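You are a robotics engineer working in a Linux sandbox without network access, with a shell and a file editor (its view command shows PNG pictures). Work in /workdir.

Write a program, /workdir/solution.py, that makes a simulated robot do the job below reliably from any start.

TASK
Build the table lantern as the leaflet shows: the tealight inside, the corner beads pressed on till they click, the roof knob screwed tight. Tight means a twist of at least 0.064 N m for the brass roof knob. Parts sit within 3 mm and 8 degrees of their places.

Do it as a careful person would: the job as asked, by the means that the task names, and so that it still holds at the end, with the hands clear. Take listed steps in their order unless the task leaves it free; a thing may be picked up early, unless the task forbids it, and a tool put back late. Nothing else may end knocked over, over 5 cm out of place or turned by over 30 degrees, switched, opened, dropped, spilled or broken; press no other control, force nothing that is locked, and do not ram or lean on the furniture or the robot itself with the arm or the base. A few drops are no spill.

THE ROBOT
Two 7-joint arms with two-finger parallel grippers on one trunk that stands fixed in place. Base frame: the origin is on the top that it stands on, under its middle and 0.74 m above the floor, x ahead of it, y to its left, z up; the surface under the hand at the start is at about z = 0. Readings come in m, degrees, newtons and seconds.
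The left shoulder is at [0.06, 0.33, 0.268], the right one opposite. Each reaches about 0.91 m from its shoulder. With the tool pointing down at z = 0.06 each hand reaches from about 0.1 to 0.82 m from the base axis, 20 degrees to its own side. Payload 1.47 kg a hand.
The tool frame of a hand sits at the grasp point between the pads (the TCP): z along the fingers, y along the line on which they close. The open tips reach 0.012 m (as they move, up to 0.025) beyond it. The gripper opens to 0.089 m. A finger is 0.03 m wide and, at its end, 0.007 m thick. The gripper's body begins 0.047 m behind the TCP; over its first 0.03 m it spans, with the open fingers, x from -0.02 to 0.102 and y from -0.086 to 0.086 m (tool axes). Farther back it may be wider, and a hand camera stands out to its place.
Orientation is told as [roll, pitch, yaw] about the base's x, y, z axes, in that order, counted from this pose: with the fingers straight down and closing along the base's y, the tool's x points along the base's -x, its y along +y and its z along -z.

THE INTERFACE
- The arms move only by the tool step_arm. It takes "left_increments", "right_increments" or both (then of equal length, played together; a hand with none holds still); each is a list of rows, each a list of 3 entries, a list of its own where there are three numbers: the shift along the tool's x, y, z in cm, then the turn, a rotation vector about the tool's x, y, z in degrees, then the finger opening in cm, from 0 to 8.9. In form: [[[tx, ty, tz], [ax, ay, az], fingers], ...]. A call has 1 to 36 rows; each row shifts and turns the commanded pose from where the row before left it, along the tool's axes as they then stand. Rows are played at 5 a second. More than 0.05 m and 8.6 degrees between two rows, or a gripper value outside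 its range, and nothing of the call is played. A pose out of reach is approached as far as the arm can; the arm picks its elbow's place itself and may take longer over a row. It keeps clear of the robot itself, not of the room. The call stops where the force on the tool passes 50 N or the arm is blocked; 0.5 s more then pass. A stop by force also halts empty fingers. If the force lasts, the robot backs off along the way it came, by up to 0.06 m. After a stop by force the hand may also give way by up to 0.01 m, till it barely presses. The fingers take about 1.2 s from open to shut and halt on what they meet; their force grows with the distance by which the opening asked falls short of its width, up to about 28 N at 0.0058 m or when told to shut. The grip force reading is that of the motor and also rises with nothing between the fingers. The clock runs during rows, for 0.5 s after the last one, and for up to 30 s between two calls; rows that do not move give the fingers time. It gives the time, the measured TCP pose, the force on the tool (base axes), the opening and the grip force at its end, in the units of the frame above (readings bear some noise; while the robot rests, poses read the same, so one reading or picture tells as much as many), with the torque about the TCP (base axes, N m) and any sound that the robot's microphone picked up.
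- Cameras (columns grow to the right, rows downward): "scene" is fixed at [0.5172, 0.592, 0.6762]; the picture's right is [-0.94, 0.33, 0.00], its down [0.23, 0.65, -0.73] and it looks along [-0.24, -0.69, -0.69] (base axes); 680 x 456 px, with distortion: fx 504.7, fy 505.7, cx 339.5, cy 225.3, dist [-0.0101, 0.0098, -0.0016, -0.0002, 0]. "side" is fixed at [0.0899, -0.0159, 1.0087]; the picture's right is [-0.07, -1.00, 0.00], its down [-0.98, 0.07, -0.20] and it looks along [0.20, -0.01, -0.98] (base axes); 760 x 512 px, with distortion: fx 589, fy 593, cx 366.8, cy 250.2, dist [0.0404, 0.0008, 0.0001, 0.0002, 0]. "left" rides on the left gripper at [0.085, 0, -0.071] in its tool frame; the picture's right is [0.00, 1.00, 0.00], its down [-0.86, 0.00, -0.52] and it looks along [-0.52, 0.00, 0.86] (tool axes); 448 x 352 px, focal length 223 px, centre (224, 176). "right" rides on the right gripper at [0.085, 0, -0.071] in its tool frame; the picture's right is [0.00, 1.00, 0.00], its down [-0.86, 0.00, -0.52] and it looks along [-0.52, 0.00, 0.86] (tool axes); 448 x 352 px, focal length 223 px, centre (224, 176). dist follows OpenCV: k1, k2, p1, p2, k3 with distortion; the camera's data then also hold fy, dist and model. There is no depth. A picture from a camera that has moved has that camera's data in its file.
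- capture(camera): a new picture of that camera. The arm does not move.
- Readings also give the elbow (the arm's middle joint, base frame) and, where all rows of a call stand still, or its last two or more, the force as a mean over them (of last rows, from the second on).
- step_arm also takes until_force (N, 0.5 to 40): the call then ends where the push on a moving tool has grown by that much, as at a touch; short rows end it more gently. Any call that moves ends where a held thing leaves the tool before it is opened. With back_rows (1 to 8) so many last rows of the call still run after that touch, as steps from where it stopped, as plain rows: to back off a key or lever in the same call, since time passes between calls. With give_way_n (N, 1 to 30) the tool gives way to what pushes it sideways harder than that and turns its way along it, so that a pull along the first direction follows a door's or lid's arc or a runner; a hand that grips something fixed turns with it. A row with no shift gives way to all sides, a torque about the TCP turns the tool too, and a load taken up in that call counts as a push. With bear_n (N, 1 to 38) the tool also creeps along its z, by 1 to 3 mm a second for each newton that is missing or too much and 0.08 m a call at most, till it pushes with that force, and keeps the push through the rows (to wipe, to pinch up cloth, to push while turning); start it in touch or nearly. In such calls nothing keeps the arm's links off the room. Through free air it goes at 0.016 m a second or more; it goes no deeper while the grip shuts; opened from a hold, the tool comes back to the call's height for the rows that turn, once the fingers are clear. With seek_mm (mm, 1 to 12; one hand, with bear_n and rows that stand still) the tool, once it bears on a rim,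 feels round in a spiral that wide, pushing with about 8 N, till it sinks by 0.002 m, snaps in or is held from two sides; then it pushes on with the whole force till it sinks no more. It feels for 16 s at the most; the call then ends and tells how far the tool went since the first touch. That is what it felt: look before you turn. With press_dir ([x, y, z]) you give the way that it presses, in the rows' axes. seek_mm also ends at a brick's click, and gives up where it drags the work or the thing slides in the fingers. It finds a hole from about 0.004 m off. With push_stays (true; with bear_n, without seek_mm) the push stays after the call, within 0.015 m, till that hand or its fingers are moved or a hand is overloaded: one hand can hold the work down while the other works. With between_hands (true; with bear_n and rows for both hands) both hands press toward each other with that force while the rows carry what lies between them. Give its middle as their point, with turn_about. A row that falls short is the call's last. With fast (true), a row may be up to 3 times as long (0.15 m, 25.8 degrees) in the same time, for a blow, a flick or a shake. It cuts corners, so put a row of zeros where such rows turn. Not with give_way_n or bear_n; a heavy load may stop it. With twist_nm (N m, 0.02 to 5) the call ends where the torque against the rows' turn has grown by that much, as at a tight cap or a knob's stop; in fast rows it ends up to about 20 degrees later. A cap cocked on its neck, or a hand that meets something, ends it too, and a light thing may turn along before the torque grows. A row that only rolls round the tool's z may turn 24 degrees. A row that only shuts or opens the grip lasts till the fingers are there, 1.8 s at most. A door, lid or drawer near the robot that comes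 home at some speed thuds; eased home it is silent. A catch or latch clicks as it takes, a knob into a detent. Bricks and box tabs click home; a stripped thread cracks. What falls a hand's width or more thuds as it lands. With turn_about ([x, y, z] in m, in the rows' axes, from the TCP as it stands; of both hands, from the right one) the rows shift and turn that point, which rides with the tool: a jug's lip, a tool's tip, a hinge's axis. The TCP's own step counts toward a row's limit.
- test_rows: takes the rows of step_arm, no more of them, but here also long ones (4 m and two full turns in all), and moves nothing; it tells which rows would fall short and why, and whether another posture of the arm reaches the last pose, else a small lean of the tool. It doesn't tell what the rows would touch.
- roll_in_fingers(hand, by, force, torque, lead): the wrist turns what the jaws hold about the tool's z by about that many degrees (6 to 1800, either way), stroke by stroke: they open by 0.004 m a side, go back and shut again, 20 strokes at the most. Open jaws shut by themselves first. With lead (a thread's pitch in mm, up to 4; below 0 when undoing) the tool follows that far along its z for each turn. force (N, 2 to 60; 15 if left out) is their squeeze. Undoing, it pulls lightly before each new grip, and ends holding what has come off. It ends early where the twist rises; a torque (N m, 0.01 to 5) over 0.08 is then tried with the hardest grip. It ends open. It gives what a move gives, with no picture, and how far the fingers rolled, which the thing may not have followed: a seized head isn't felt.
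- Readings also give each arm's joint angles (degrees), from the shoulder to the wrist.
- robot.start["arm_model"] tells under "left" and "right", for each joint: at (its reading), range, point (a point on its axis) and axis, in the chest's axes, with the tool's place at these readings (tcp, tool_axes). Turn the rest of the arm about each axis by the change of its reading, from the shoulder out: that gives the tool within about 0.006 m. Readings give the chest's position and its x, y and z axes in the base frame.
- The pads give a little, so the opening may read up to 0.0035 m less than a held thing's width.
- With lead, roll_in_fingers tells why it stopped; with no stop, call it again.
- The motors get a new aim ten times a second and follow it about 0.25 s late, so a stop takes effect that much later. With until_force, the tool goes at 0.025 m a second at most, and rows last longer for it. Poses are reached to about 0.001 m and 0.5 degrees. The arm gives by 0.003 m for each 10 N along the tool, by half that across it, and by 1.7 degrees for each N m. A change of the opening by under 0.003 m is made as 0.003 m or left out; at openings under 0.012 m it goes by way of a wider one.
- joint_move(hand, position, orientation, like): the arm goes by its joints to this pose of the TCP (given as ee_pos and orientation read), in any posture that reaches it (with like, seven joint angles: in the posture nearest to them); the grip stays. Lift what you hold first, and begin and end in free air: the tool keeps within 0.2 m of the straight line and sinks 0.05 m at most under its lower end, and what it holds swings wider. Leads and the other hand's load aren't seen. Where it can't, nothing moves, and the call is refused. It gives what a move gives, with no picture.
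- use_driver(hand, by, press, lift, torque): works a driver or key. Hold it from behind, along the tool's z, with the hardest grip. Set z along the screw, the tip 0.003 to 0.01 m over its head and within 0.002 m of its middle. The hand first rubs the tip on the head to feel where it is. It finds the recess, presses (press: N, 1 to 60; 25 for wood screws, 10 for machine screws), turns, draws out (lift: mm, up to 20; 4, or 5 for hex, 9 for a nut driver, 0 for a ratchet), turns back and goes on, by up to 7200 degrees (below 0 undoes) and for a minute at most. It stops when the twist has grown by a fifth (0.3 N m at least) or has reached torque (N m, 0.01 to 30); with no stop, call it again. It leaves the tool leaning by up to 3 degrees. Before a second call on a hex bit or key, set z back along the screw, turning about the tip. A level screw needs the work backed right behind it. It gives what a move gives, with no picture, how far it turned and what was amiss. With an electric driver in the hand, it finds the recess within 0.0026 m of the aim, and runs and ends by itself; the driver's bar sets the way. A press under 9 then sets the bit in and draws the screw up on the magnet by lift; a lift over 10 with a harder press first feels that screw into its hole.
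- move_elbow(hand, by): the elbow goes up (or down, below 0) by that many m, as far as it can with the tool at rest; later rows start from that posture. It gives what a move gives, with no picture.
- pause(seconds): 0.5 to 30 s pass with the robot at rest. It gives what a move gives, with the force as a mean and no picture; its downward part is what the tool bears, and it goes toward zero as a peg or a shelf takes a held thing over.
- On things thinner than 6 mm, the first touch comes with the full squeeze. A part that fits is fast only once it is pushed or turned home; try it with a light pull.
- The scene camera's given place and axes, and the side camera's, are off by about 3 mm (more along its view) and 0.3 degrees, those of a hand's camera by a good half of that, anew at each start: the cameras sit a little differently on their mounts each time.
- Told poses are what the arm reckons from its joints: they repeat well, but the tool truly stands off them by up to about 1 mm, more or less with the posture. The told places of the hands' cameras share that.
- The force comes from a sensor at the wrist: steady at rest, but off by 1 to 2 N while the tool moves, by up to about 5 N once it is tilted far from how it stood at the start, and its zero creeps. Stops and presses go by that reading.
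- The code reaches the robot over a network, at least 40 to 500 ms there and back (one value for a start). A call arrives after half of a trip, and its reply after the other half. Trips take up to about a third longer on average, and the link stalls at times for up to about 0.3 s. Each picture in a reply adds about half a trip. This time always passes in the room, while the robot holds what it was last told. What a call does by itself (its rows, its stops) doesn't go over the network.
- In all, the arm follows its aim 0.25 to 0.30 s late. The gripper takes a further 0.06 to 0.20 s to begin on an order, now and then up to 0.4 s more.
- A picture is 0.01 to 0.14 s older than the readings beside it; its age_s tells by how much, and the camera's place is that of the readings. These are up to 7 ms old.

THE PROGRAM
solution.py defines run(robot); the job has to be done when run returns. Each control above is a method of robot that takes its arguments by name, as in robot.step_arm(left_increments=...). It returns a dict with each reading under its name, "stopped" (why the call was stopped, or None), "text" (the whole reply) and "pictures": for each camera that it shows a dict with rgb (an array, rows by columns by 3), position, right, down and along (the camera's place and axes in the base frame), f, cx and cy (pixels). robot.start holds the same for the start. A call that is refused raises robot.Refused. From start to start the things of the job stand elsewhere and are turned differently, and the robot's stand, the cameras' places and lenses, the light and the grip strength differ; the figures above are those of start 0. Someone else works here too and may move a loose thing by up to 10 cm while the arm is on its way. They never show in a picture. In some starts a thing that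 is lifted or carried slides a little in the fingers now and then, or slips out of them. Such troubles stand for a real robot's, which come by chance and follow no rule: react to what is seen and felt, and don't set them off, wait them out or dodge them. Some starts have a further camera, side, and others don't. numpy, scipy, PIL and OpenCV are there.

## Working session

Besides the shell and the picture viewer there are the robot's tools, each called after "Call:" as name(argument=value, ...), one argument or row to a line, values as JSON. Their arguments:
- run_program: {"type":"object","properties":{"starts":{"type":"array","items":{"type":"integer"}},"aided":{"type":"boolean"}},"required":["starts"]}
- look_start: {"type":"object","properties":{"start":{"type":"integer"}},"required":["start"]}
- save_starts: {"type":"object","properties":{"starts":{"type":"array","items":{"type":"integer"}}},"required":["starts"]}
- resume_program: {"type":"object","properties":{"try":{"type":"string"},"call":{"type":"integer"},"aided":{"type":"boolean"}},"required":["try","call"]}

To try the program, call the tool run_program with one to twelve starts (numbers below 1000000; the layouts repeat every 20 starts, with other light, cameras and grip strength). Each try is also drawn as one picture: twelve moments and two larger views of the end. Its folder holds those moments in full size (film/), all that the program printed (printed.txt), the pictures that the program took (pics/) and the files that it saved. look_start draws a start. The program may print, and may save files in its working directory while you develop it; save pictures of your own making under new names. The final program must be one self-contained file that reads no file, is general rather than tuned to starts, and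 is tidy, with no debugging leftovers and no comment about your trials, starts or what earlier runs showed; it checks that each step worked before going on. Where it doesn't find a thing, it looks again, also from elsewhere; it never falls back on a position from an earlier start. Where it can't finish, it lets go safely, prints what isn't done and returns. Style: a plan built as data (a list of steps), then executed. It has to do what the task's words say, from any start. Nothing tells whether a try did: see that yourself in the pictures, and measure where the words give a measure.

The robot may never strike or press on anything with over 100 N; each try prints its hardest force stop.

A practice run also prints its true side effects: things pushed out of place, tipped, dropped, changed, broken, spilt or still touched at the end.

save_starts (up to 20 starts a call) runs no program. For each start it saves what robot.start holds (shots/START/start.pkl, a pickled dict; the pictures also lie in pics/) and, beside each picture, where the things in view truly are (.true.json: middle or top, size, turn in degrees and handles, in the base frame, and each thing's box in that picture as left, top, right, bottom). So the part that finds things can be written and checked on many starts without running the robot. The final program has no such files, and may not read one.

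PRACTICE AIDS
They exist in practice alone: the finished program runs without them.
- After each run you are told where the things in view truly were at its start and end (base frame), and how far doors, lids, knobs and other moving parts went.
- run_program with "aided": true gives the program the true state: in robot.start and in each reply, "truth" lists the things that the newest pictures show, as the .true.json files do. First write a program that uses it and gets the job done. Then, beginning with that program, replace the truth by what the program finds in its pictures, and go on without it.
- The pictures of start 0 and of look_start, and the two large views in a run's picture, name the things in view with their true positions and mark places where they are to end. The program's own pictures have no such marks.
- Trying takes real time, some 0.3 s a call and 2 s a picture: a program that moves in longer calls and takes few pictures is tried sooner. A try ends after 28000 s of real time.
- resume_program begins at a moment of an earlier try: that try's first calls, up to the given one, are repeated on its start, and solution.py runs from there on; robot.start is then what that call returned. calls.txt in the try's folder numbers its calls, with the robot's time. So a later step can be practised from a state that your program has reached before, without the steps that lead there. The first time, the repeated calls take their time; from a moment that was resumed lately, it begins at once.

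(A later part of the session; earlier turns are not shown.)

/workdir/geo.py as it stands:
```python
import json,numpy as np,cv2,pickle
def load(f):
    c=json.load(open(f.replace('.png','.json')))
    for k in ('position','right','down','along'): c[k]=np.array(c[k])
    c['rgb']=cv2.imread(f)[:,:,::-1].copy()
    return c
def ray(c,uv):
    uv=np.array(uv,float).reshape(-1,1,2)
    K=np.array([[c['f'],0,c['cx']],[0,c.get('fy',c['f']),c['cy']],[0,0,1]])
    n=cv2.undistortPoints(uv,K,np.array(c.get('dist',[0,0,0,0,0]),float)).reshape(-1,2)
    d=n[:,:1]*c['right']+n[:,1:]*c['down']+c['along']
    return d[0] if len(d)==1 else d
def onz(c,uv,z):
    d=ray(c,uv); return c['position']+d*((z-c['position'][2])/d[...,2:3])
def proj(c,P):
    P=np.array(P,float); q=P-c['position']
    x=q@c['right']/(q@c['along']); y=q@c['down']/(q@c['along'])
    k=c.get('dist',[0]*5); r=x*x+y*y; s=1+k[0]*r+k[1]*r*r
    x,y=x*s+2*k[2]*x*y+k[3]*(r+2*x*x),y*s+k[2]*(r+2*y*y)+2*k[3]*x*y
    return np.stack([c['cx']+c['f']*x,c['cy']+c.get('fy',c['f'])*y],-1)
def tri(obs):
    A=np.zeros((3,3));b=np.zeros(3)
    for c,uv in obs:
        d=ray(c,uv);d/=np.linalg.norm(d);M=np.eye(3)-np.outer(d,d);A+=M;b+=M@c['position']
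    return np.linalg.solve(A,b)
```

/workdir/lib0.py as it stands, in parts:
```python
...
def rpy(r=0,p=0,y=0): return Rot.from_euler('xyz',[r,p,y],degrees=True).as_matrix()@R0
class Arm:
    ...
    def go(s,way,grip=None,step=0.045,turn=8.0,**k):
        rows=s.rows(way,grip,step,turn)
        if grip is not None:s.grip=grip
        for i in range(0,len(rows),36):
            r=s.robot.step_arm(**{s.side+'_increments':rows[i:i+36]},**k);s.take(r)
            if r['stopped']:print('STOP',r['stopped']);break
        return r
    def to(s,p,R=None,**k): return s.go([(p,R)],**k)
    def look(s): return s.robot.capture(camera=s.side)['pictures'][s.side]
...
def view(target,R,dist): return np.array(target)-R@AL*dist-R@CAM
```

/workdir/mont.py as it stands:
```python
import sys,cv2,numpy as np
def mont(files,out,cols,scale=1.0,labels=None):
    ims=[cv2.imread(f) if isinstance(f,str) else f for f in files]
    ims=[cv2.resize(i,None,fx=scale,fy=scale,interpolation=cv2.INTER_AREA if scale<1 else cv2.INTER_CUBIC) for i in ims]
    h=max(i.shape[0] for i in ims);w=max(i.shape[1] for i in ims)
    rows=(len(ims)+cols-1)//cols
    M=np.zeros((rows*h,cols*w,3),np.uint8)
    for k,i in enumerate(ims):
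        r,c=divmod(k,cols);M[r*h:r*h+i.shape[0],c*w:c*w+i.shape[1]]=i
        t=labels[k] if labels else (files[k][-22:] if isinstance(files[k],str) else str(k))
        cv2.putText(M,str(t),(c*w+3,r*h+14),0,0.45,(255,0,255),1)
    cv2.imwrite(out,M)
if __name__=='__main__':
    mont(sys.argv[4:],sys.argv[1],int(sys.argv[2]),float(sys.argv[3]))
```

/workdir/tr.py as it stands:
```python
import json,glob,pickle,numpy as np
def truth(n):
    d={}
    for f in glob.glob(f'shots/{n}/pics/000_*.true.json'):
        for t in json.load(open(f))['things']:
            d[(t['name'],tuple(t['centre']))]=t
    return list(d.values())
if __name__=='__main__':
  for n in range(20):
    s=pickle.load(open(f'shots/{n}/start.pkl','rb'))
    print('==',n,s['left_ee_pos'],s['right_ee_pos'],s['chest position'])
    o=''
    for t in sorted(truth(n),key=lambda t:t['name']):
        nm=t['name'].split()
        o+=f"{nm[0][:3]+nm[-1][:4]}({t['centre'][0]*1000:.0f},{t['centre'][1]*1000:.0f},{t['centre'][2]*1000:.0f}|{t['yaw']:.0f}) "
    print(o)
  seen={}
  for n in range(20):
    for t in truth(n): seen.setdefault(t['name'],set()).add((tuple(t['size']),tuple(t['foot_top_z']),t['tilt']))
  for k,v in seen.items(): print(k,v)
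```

View /workdir/v/a.png

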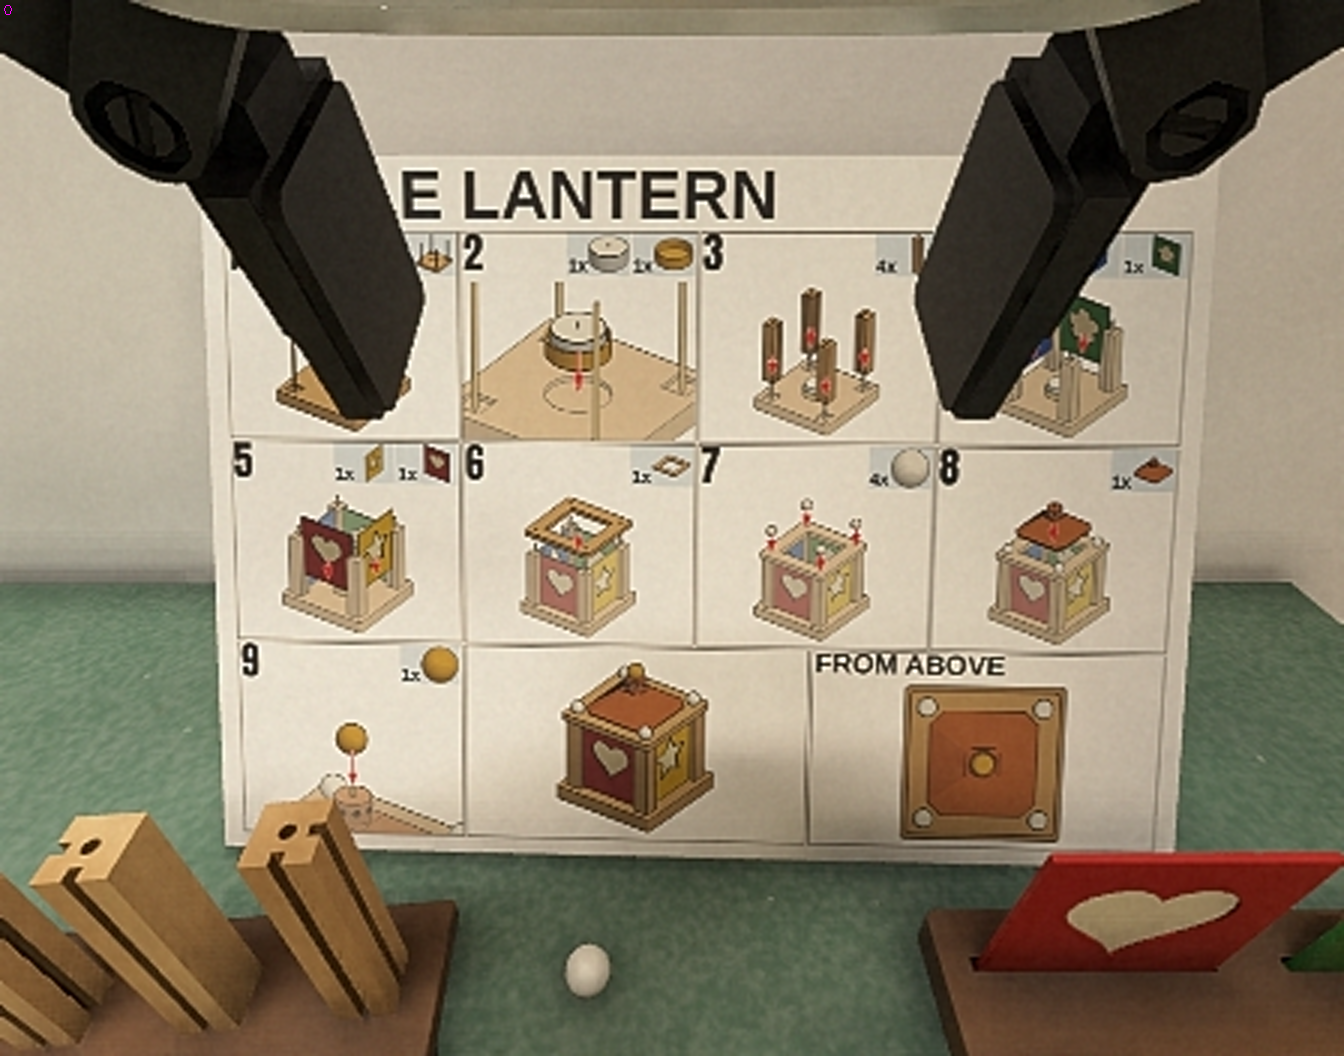

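View /workdir/v/b.png

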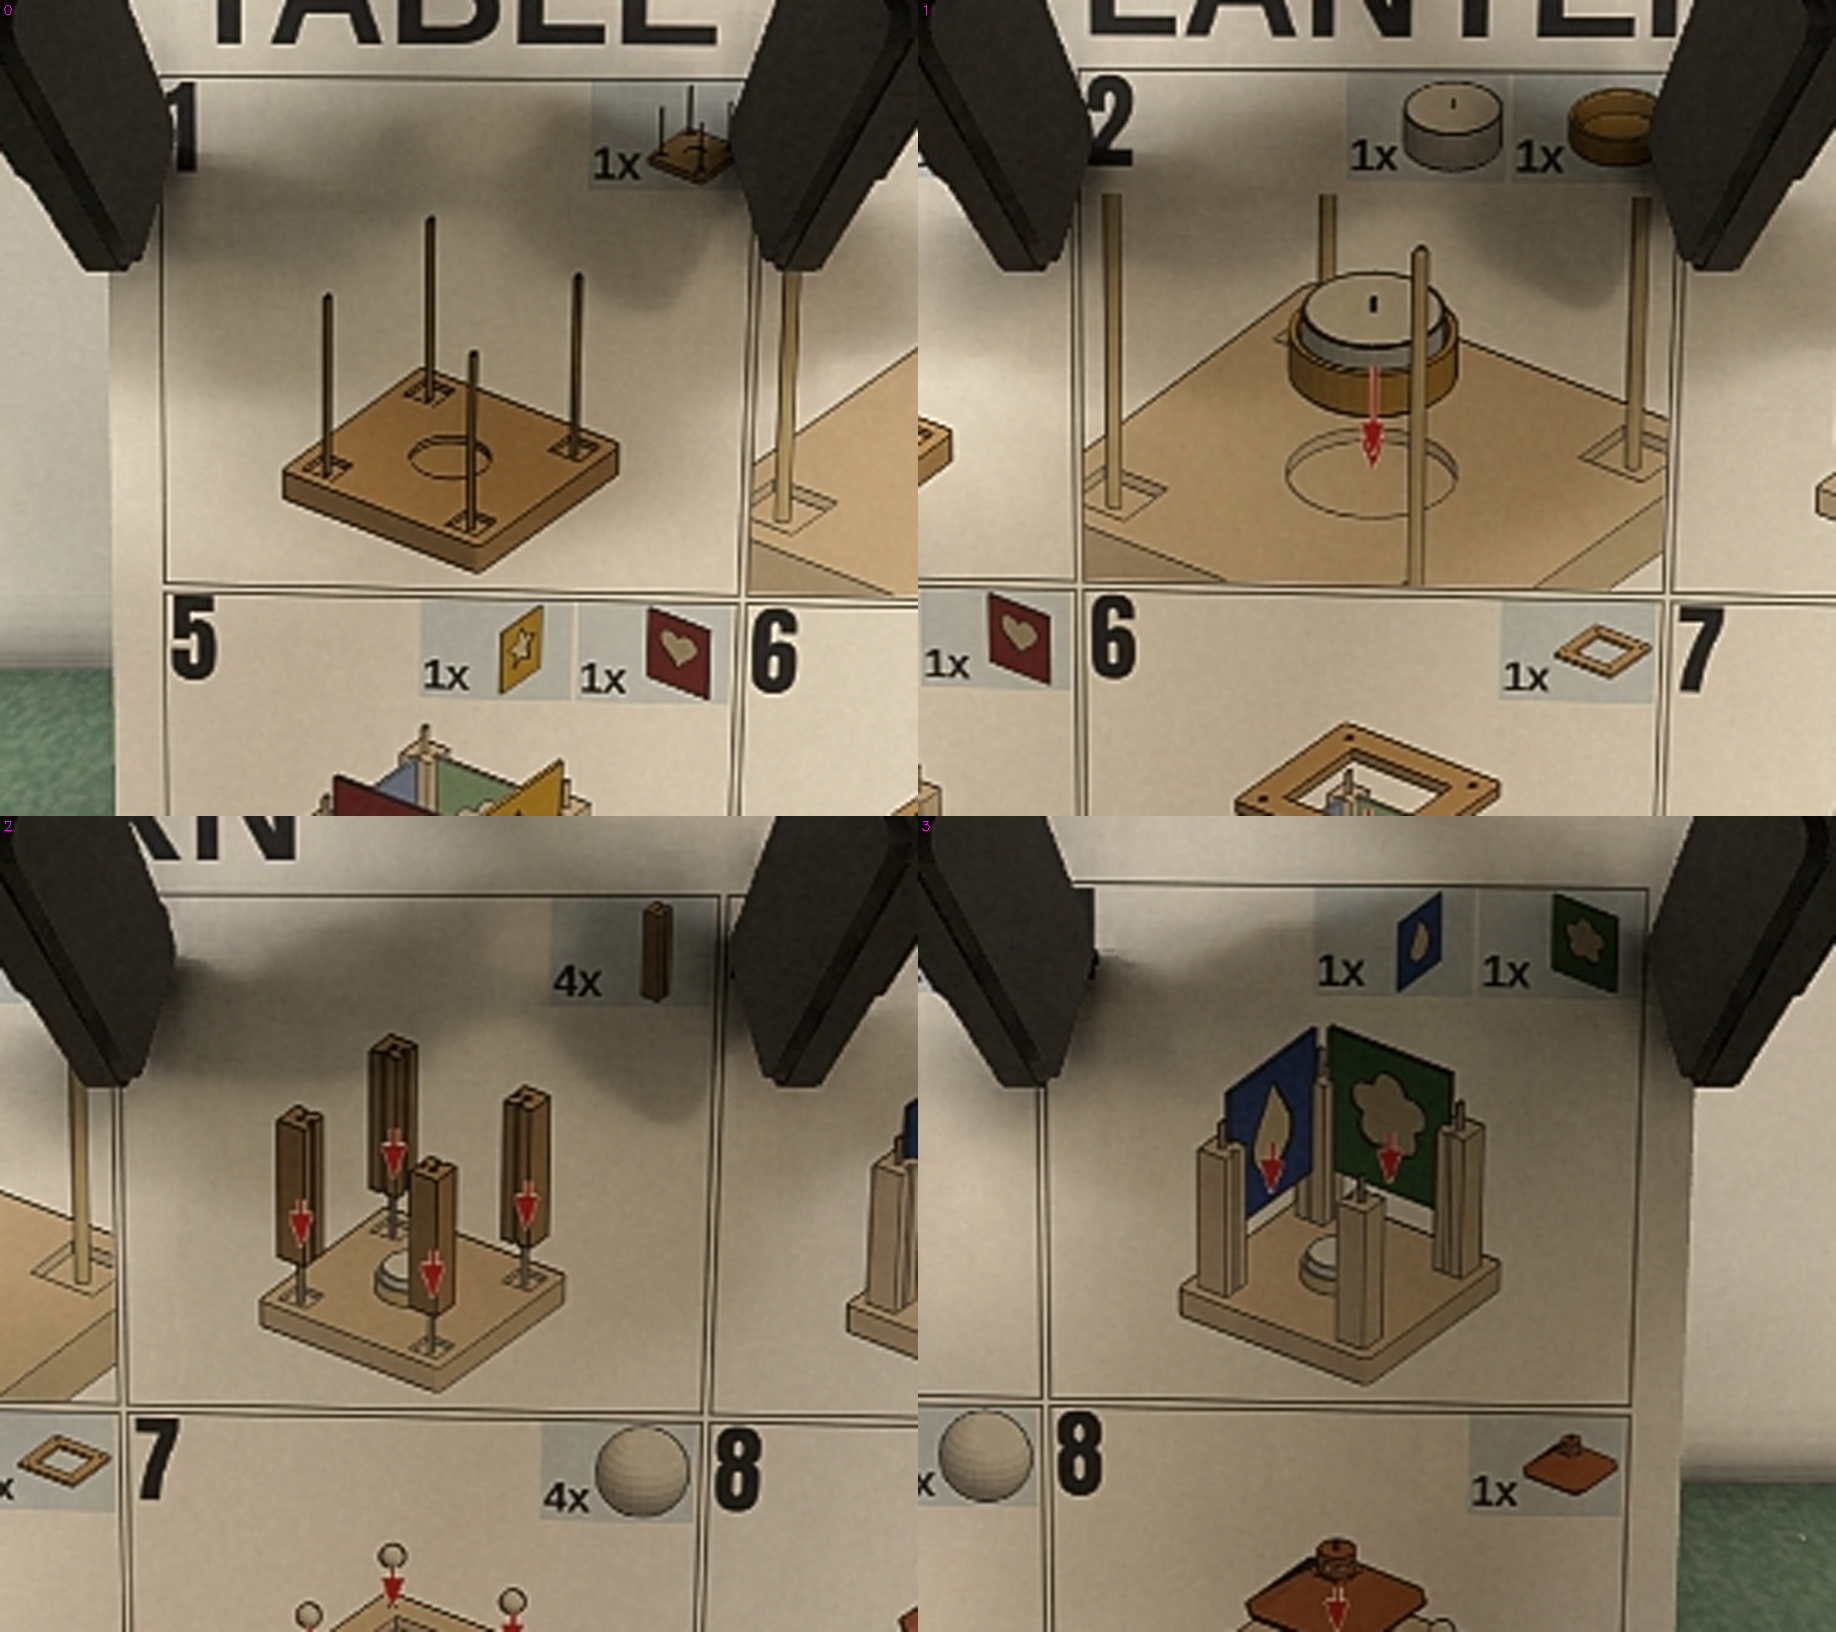

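View /workdir/v/c.png

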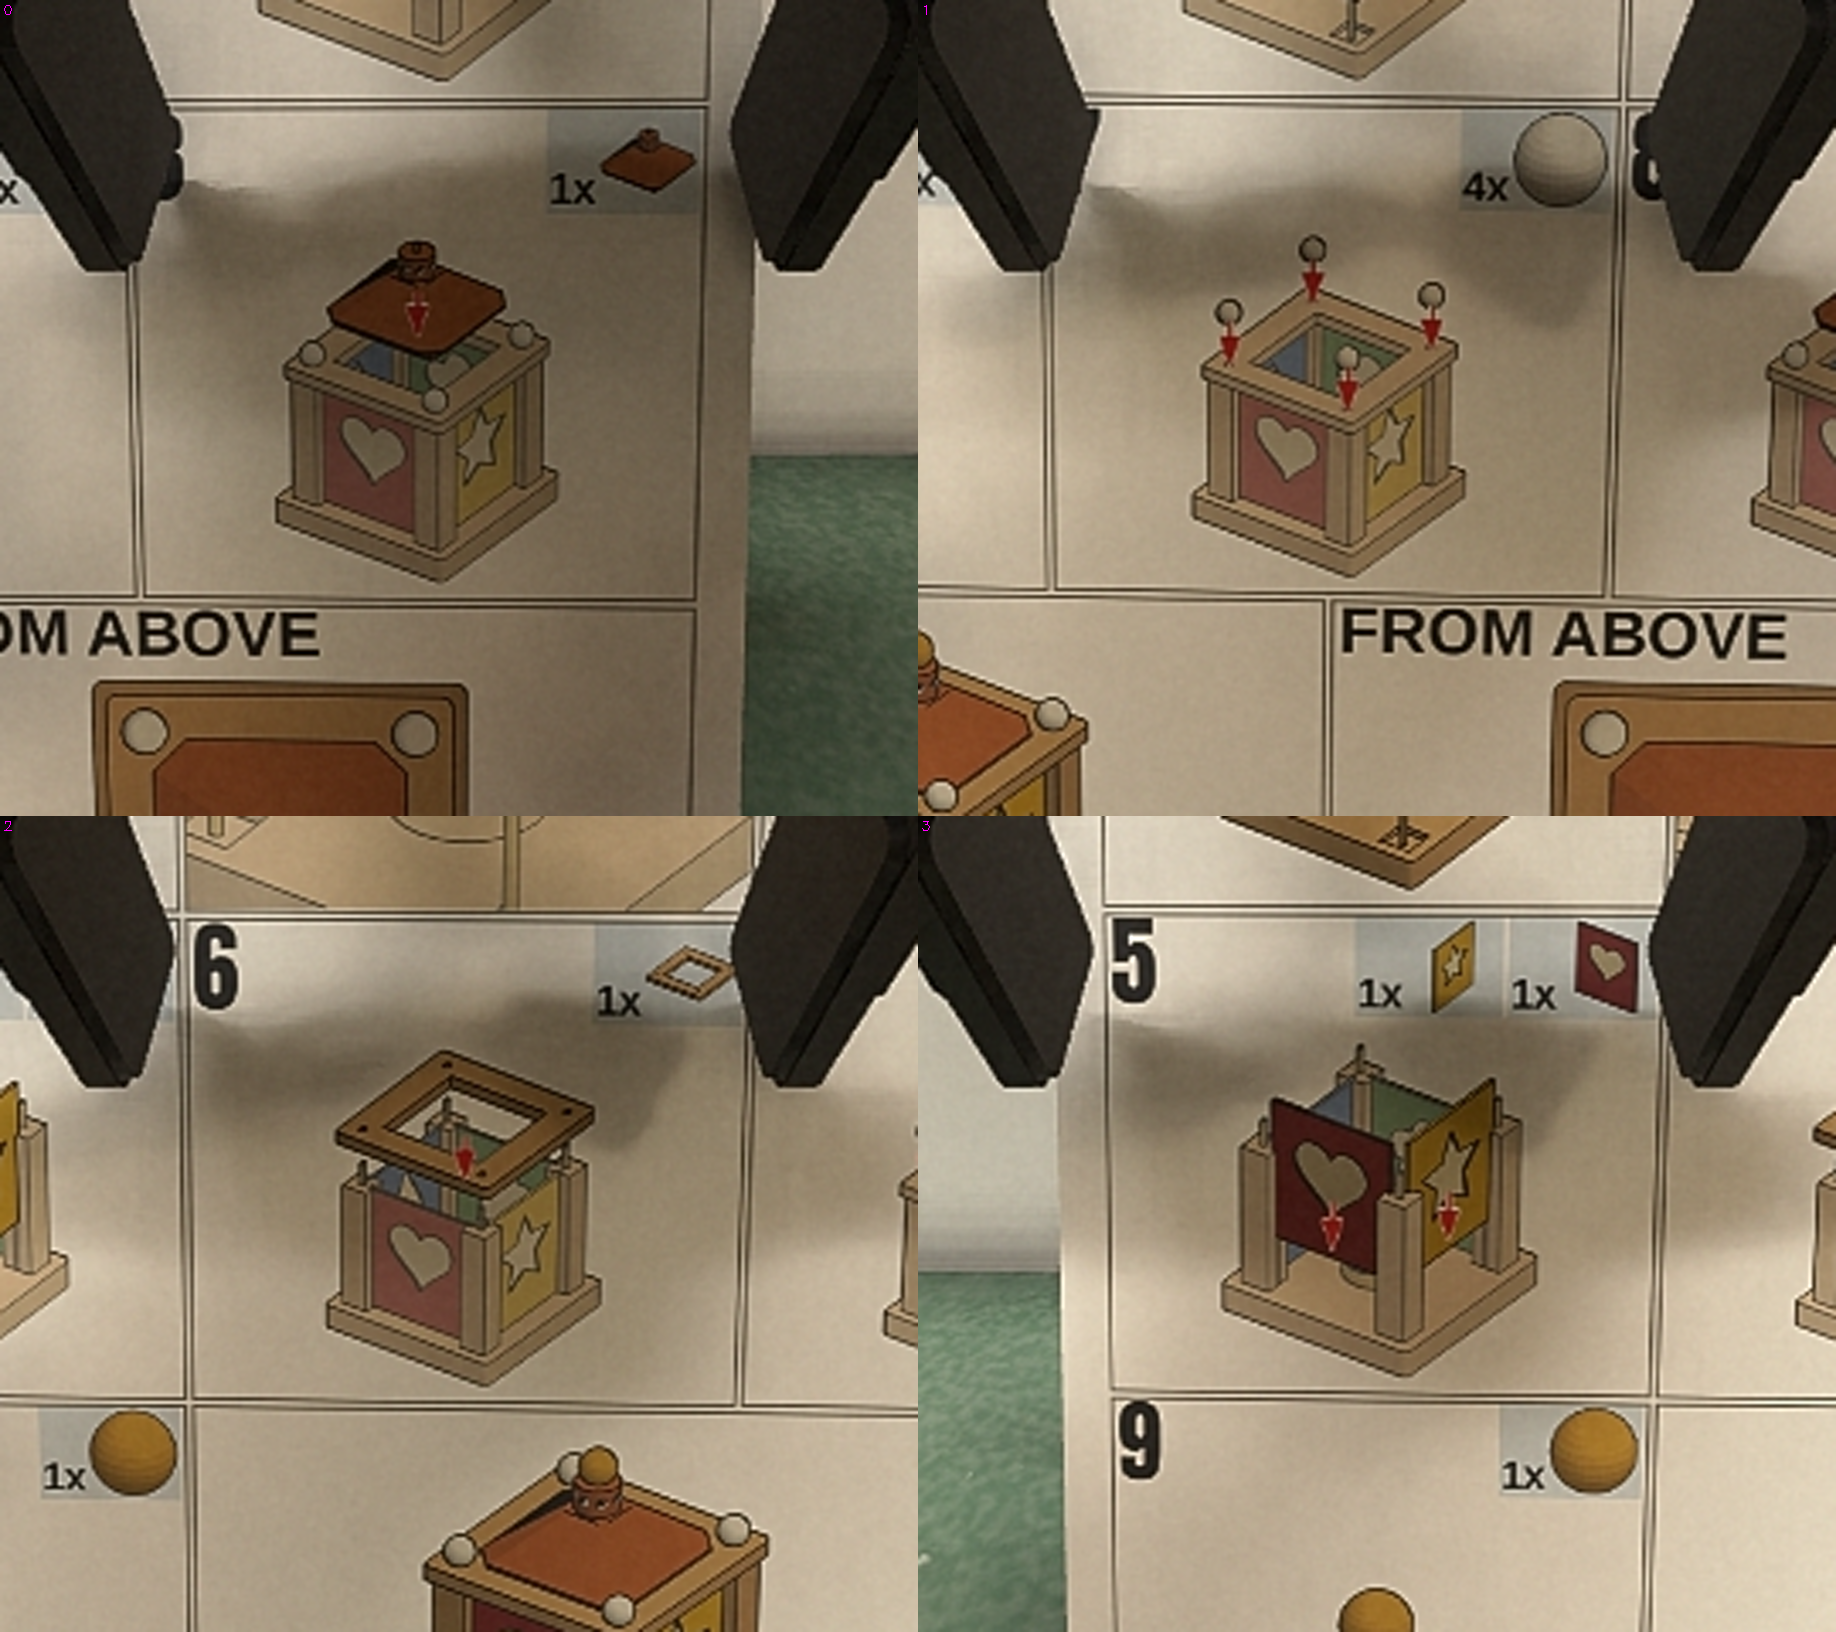

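View /workdir/v/d.png

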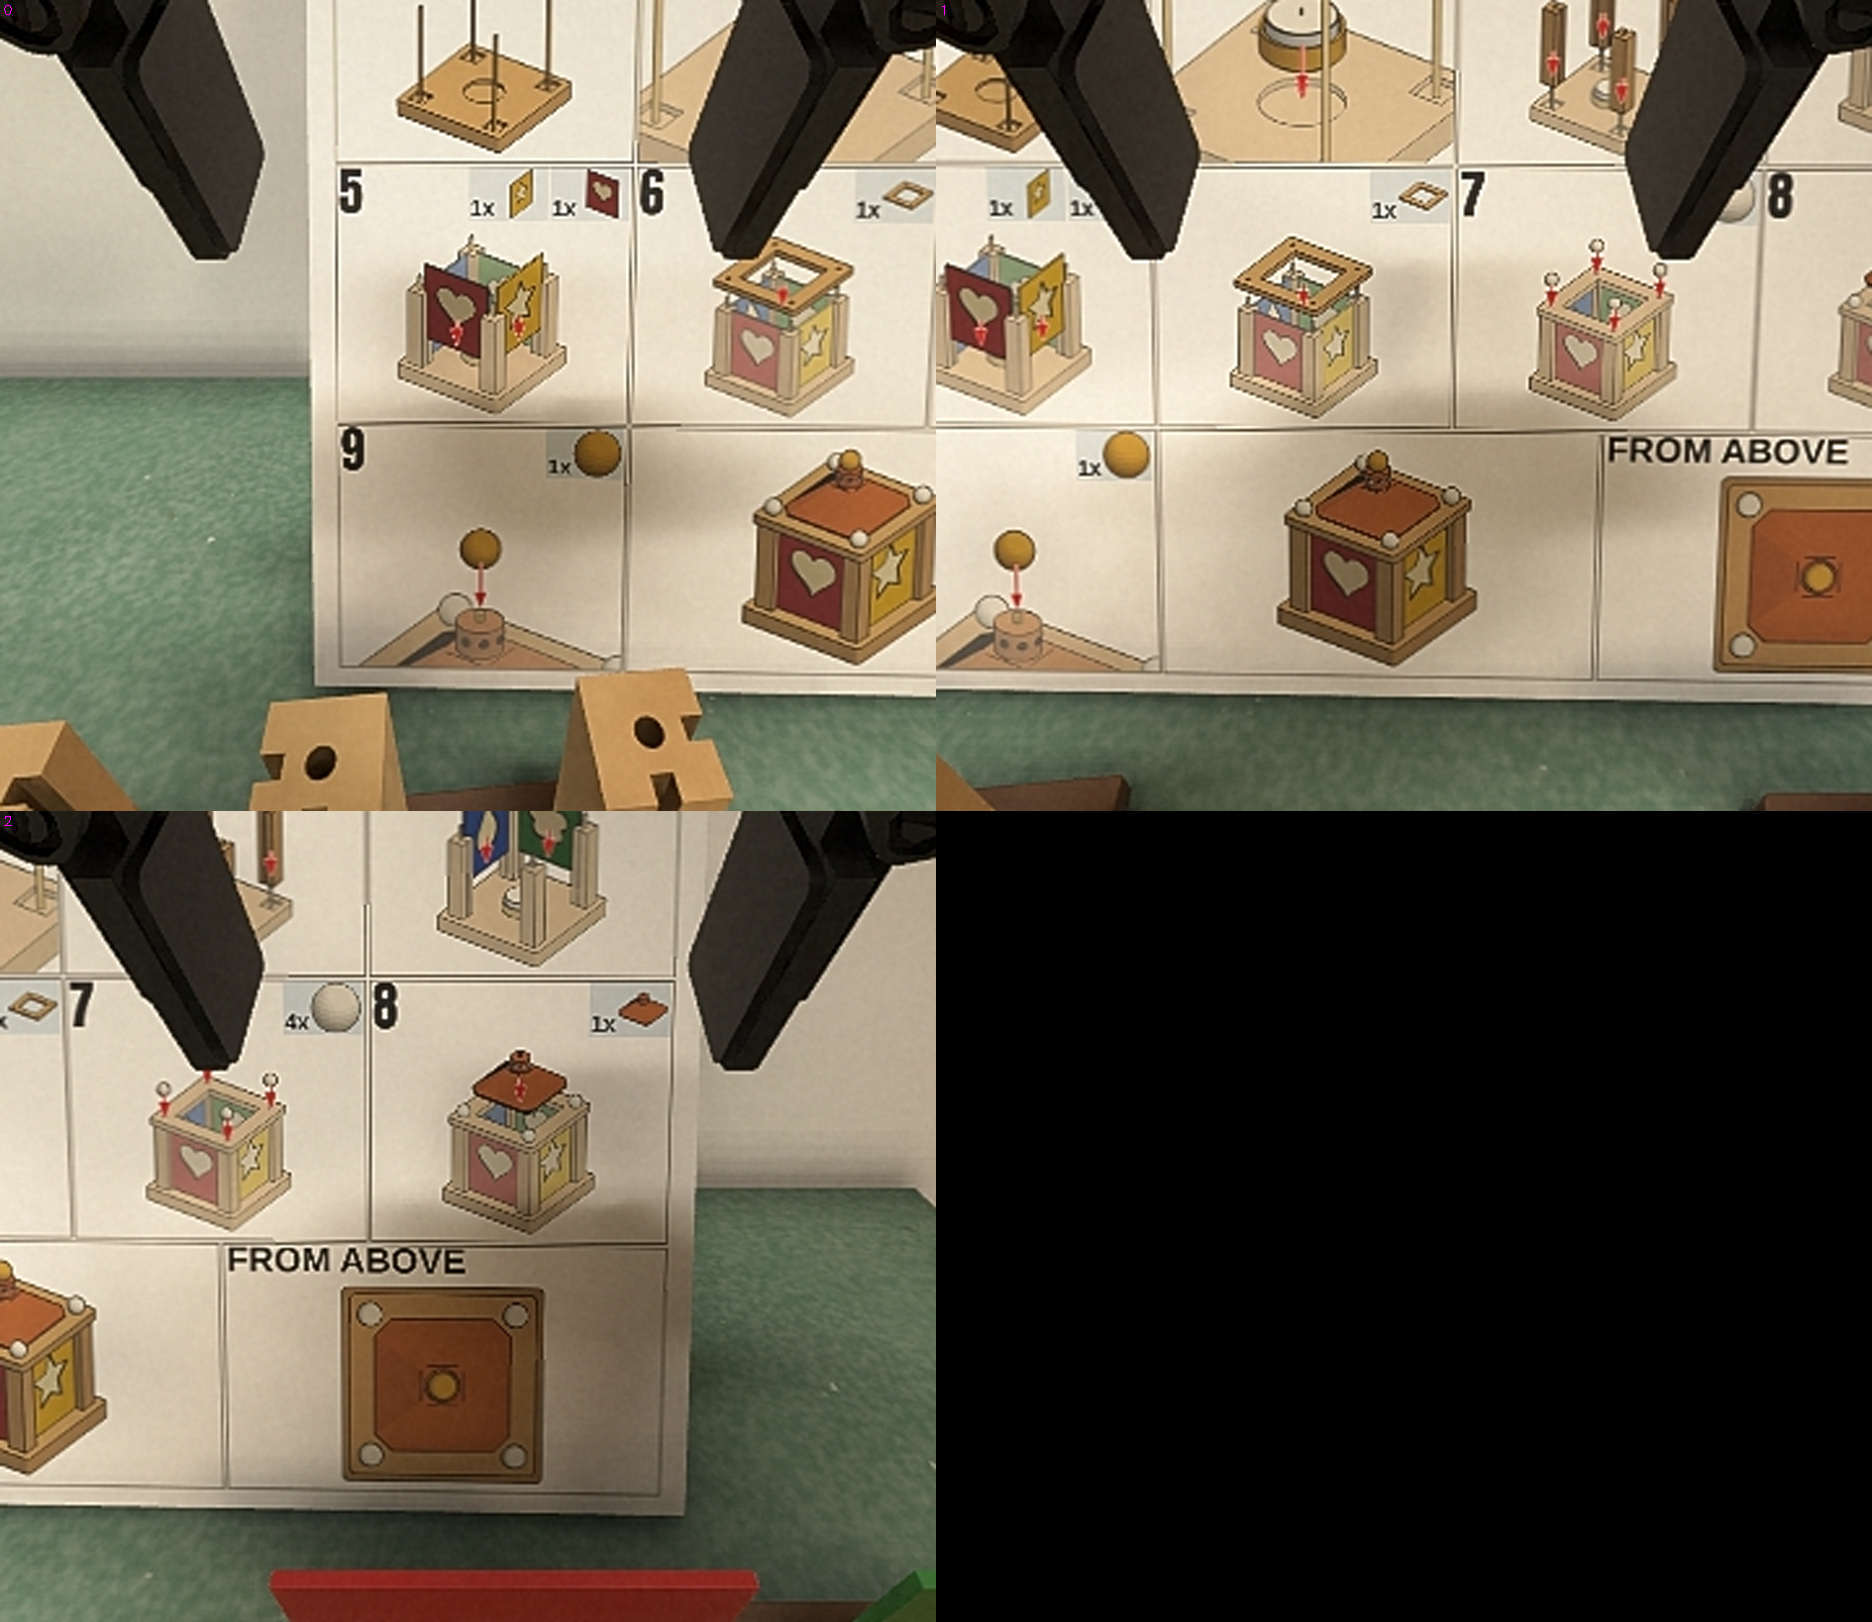

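```bash
cd /workdir
cat > e2.py <<'E'
def run(robot):
    L=Arm(robot,'left');Rr=Arm(robot,'right')
    Rr.to([0.35,-0.5,0.3])
    def shot(A,name,t,yaw,dist,pitch=0,zsafe=0.2):
        R=rpy(0,pitch,yaw);p=view(t,R,dist)
        y0=A.yaw if hasattr(A,'yaw') else 0
        z=max(zsafe,p[2],A.p[2])
        way=[([A.p[0],A.p[1],z],None)]
        n=int(abs(yaw-y0)//60)+1
        for i in range(1,n+1):
            q=A.p+(p-A.p)*i/n;way.append(([q[0],q[1],z],rpy(0,pitch,y0+(yaw-y0)*i/n)))
        way.append((p,R));A.go(way);A.yaw=yaw;A.look();print(name,p.round(4),A.p,A.o,A.r[A.side+'_joint angles'])
    for yaw in (4,94,184,274):
        shot(L,'base',[0.319,0.032,0.04],yaw,0.26)
    shot(L,'base',[0.319,0.032,0.04],229,0.26)
    for yaw in (186,96,6):
        shot(L,'frame',[0.31,0.222,0.02],yaw,0.17)
    shot(L,'frame',[0.31,0.222,0.02],6,0.17,-35)
    for yaw in (5,95):
        shot(L,'post',[0.487,0.165,0.112],yaw,0.135)
    shot(L,'post',[0.487,0.165,0.112],5,0.135,25)
    shot(L,'post',[0.487,0.165,0.06],5,0.2,-35)
    L.to([0.35,0.4,0.3],rpy())
    A=Rr
    for yaw in (0,-90):
        shot(A,'panel',[0.414,-0.157,0.099],yaw,0.145)
    shot(A,'panel',[0.414,-0.157,0.06],0,0.18,-35)
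    shot(A,'tea',[0.352,-0.096,0.009],-90,0.15)
    shot(A,'dish',[0.204,-0.095,0.007],-90,0.14)
    for yaw in (-60,-150):
        shot(A,'roof',[0.226,-0.233,0.04],yaw,0.15)
    shot(A,'knob',[0.235,-0.36,0.01],-180,0.135)
    shot(A,'bead',[0.189,0.039,0.008],-20,0.135)
    A.to([0.3,-0.1,0.25],rpy(0,0,-20))
E
cat lib0.py e2.py > solution.py; python3 -c "
from geo import *
d=load('shots/0/pics/000_side.png');print(onz(d,(560,259),0.009),onz(d,(316,175),0.008))"
```

```text
[ 0.25314395 -0.36015142  0.009     ] [0.43313226 0.05064867 0.008     ]
```

Call:
run_program(
  starts=[0],
)

```text
start 0: the program ran to its end; ended at 88 s after 47 calls; force stops 0; side effects: none; picture: runs/004_start0/film.png
truly, at the start (base frame, m): lantern base middle [0.319, 0.032, 0.066], turned -86.0 degrees; brass tealight dish middle [0.204, -0.095, 0.007], turned -164.0 degrees; tealight middle [0.352, -0.096, 0.009], turned 9.0 degrees; grooved post middle [0.478, 0.272, 0.062], turned 95.0 degrees; grooved post middle [0.483, 0.219, 0.062], turned -175.0 degrees; grooved post middle [0.487, 0.165, 0.062], turned 95.0 degrees; grooved post middle [0.492, 0.111, 0.062], turned -175.0 degrees; red window panel middle [0.494, -0.157, 0.052], turned -90.0 degrees; yellow window panel middle [0.414, -0.273, 0.052], turned -90.0 degrees; green window panel middle [0.494, -0.273, 0.052], turned -90.0 degrees; blue window panel middle [0.414, -0.157, 0.052], turned -90.0 degrees; square frame middle [0.31, 0.222, 0.019], turned -84.0 degrees; copper roof middle [0.226, -0.233, 0.029], turned 30.0 degrees; white corner bead middle [0.499, 0.033, 0.008], turned 75.0 degrees; white corner bead middle [0.447, -0.049, 0.008], turned -39.0 degrees; white corner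 bead middle [0.189, 0.039, 0.008], turned 111.0 degrees
truly, at the end (base frame, m): lantern base middle [0.319, 0.032, 0.066], turned -86.0 degrees; brass tealight dish middle [0.204, -0.095, 0.007], turned -164.0 degrees; tealight middle [0.352, -0.096, 0.009], turned 9.0 degrees; grooved post middle [0.478, 0.272, 0.062], turned 95.0 degrees; grooved post middle [0.483, 0.219, 0.062], turned -175.0 degrees; grooved post middle [0.487, 0.165, 0.062], turned 95.0 degrees; grooved post middle [0.492, 0.111, 0.062], turned -175.0 degrees; red window panel middle [0.494, -0.157, 0.052], turned -90.0 degrees; yellow window panel middle [0.414, -0.273, 0.052], turned -90.0 degrees; green window panel middle [0.494, -0.273, 0.052], turned -90.0 degrees; blue window panel middle [0.422, -0.157, 0.052], turned -90.0 degrees; square frame middle [0.31, 0.222, 0.019], turned -84.0 degrees; copper roof middle [0.226, -0.233, 0.029], turned 30.0 degrees; white corner bead middle [0.499, 0.033, 0.008], turned 75.0 degrees; white corner bead middle [0.447, -0.049, 0.008], turned -39.0 degrees; white corner bead middle [0.189, 0.039, 0.008], turned 111.0 degrees
915] [ 0.3221 -0.0177  0.1924] [0.0, 0.1, 93.9] [54.8, -4.2, -1.8, 127.9, -0.1, 56.3, -33.1]
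base [0.3685 0.0355 0.1915] [0.3687 0.0363 0.1909] [0.2, 0.2, -175.7] [44.4, -5.9, -0.8, 130.0, 0.0, 55.7, 47.9]
base [0.3155 0.0815 0.1915] [0.3153 0.0812 0.1914] [0.0, 0.0, -86.2] [38.6, -19.6, 5.4, 142.8, 2.1, 56.7, 136.4]
base [0.3515 0.0694 0.1915] [0.3516 0.0697 0.1911] [-0.2, -0.1, -130.9] [44.7, -12.4, -2.8, 136.4, -0.7, 56.2, 91.4]
frame [0.313  0.2223 0.0945] [0.313  0.2223 0.095 ] [0.2, -0.1, -174.0] [43.6, -27.7, -23.6, 165.5, -16.0, 41.2, 40.6]
frame [0.3103 0.219  0.0945] [0.3103 0.219  0.0939] [0.0, 0.0, 96.1] [65.3, -34.9, -46.9, 164.3, -34.9, 46.8, -34.4]
frame [0.307  0.2217 0.0945] [0.3065 0.2217 0.0947] [0.2, 0.2, 5.9] [84.6, -56.1, -65.9, 161.9, -56.7, 65.1, -107.8]
frame [0.2651 0.2173 0.0793] [0.2656 0.2162 0.1505] [0.2, -35.1, 6.1] [120.8, -115.6, -47.9, 181.0, -85.0, 131.8, -73.5]
post [0.5021 0.1663 0.1565] [0.5024 0.166  0.1571] [-0.1, 0.0, 5.1] [134.6, -95.7, -66.5, 115.9, -84.6, 113.5, -104.4]
post [0.4857 0.1801 0.1565] [0.4851 0.1803 0.156 ] [-0.1, -0.3, 94.7] [128.9, -91.4, -68.8, 120.5, -80.4, 109.2, -14.6]
post [0.5194 0.1678 0.1459] [0.5195 0.1679 0.1463] [-0.2, 25.1, 5.1] [146.6, -94.5, -68.3, 87.1, -70.9, 122.9, -111.5]
post [0.4147 0.1587 0.1314] [0.4141 0.1588 0.1315] [-0.1, -35.0, 5.0] [118.6, -95.0, -73.7, 159.1, -112.0, 106.0, -85.2]
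panel [ 0.4239 -0.157   0.1521] [ 0.4247 -0.1582  0.1524] [0.1, 0.0, 0.0] [84.7, -13.0, -58.2, 137.4, -14.3, 50.3, -143.7]
panel [ 0.414  -0.1669  0.1521] [ 0.4139 -0.1666  0.1516] [0.0, -0.1, -90.2] [66.8, -12.2, -41.2, 140.1, -10.7, 49.6, -56.6]
panel [ 0.3597 -0.157   0.1233] [ 0.36   -0.1566  0.1231] [-0.1, -35.2, 0.2] [68.7, -30.8, -36.5, 166.6, -83.8, 35.2, -77.5]
tea [ 0.352  -0.1034  0.0663] [ 0.3515 -0.1034  0.0669] [-0.5, 0.0, -90.1] [77.6, -1.6, -40.1, 148.9, -1.4, 32.7, -51.2]
dish [ 0.204  -0.1075  0.0558] [ 0.2037 -0.1086  0.0543] [0.1, 0.0, -90.1] [75.3, -20.3, -22.4, 169.6, -15.4, 30.1, -22.4]
roof [ 0.2297 -0.2394  0.0973] [ 0.2296 -0.2389  0.0972] [0.0, -0.1, -59.8] [61.7, -65.3, -44.6, 177.2, -43.8, 67.4, -60.6]
roof [ 0.2196 -0.2367  0.0973] [ 0.2201 -0.2364  0.0976] [-0.1, 0.1, -150.1] [40.1, -58.4, -15.0, 180.8, -15.1, 57.5, 10.5]
knob [ 0.2199 -0.36    0.0545] [ 0.2218 -0.3599  0.063 ] [-0.1, 0.1, -179.9] [36.1, -115.5, -79.7, 181.1, -79.2, 115.2, 37.3]
bead [0.2032 0.0338 0.0525] [0.2033 0.0339 0.0521] [-0.4, -0.1, -19.9] [163.0, -59.3, -92.6, 138.6, -70.0, 66.2, -43.5]
```

```bash
cd /workdir; python3 - <<'E'
from mont import *
import glob
f=sorted(glob.glob('runs/004_start0/pics/*.png'))[4:]
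print([x[-13:-4] for x in f])
mont(f[0:4],'v/a.png',2,2)
mont(f[5:7]+f[8:9]+f[12:13],'v/b.png',2,2)
E
```

```text
['/004_left', '/006_left', '/009_left', '/011_left', '/014_left', '/016_left', '/019_left', '/021_left', '/024_left', '/026_left', '/029_left', '/031_left', '/034_left', '038_right', '040_right', '043_right', '045_right', '048_right', '050_right', '053_right', '055_right', '058_right']
```

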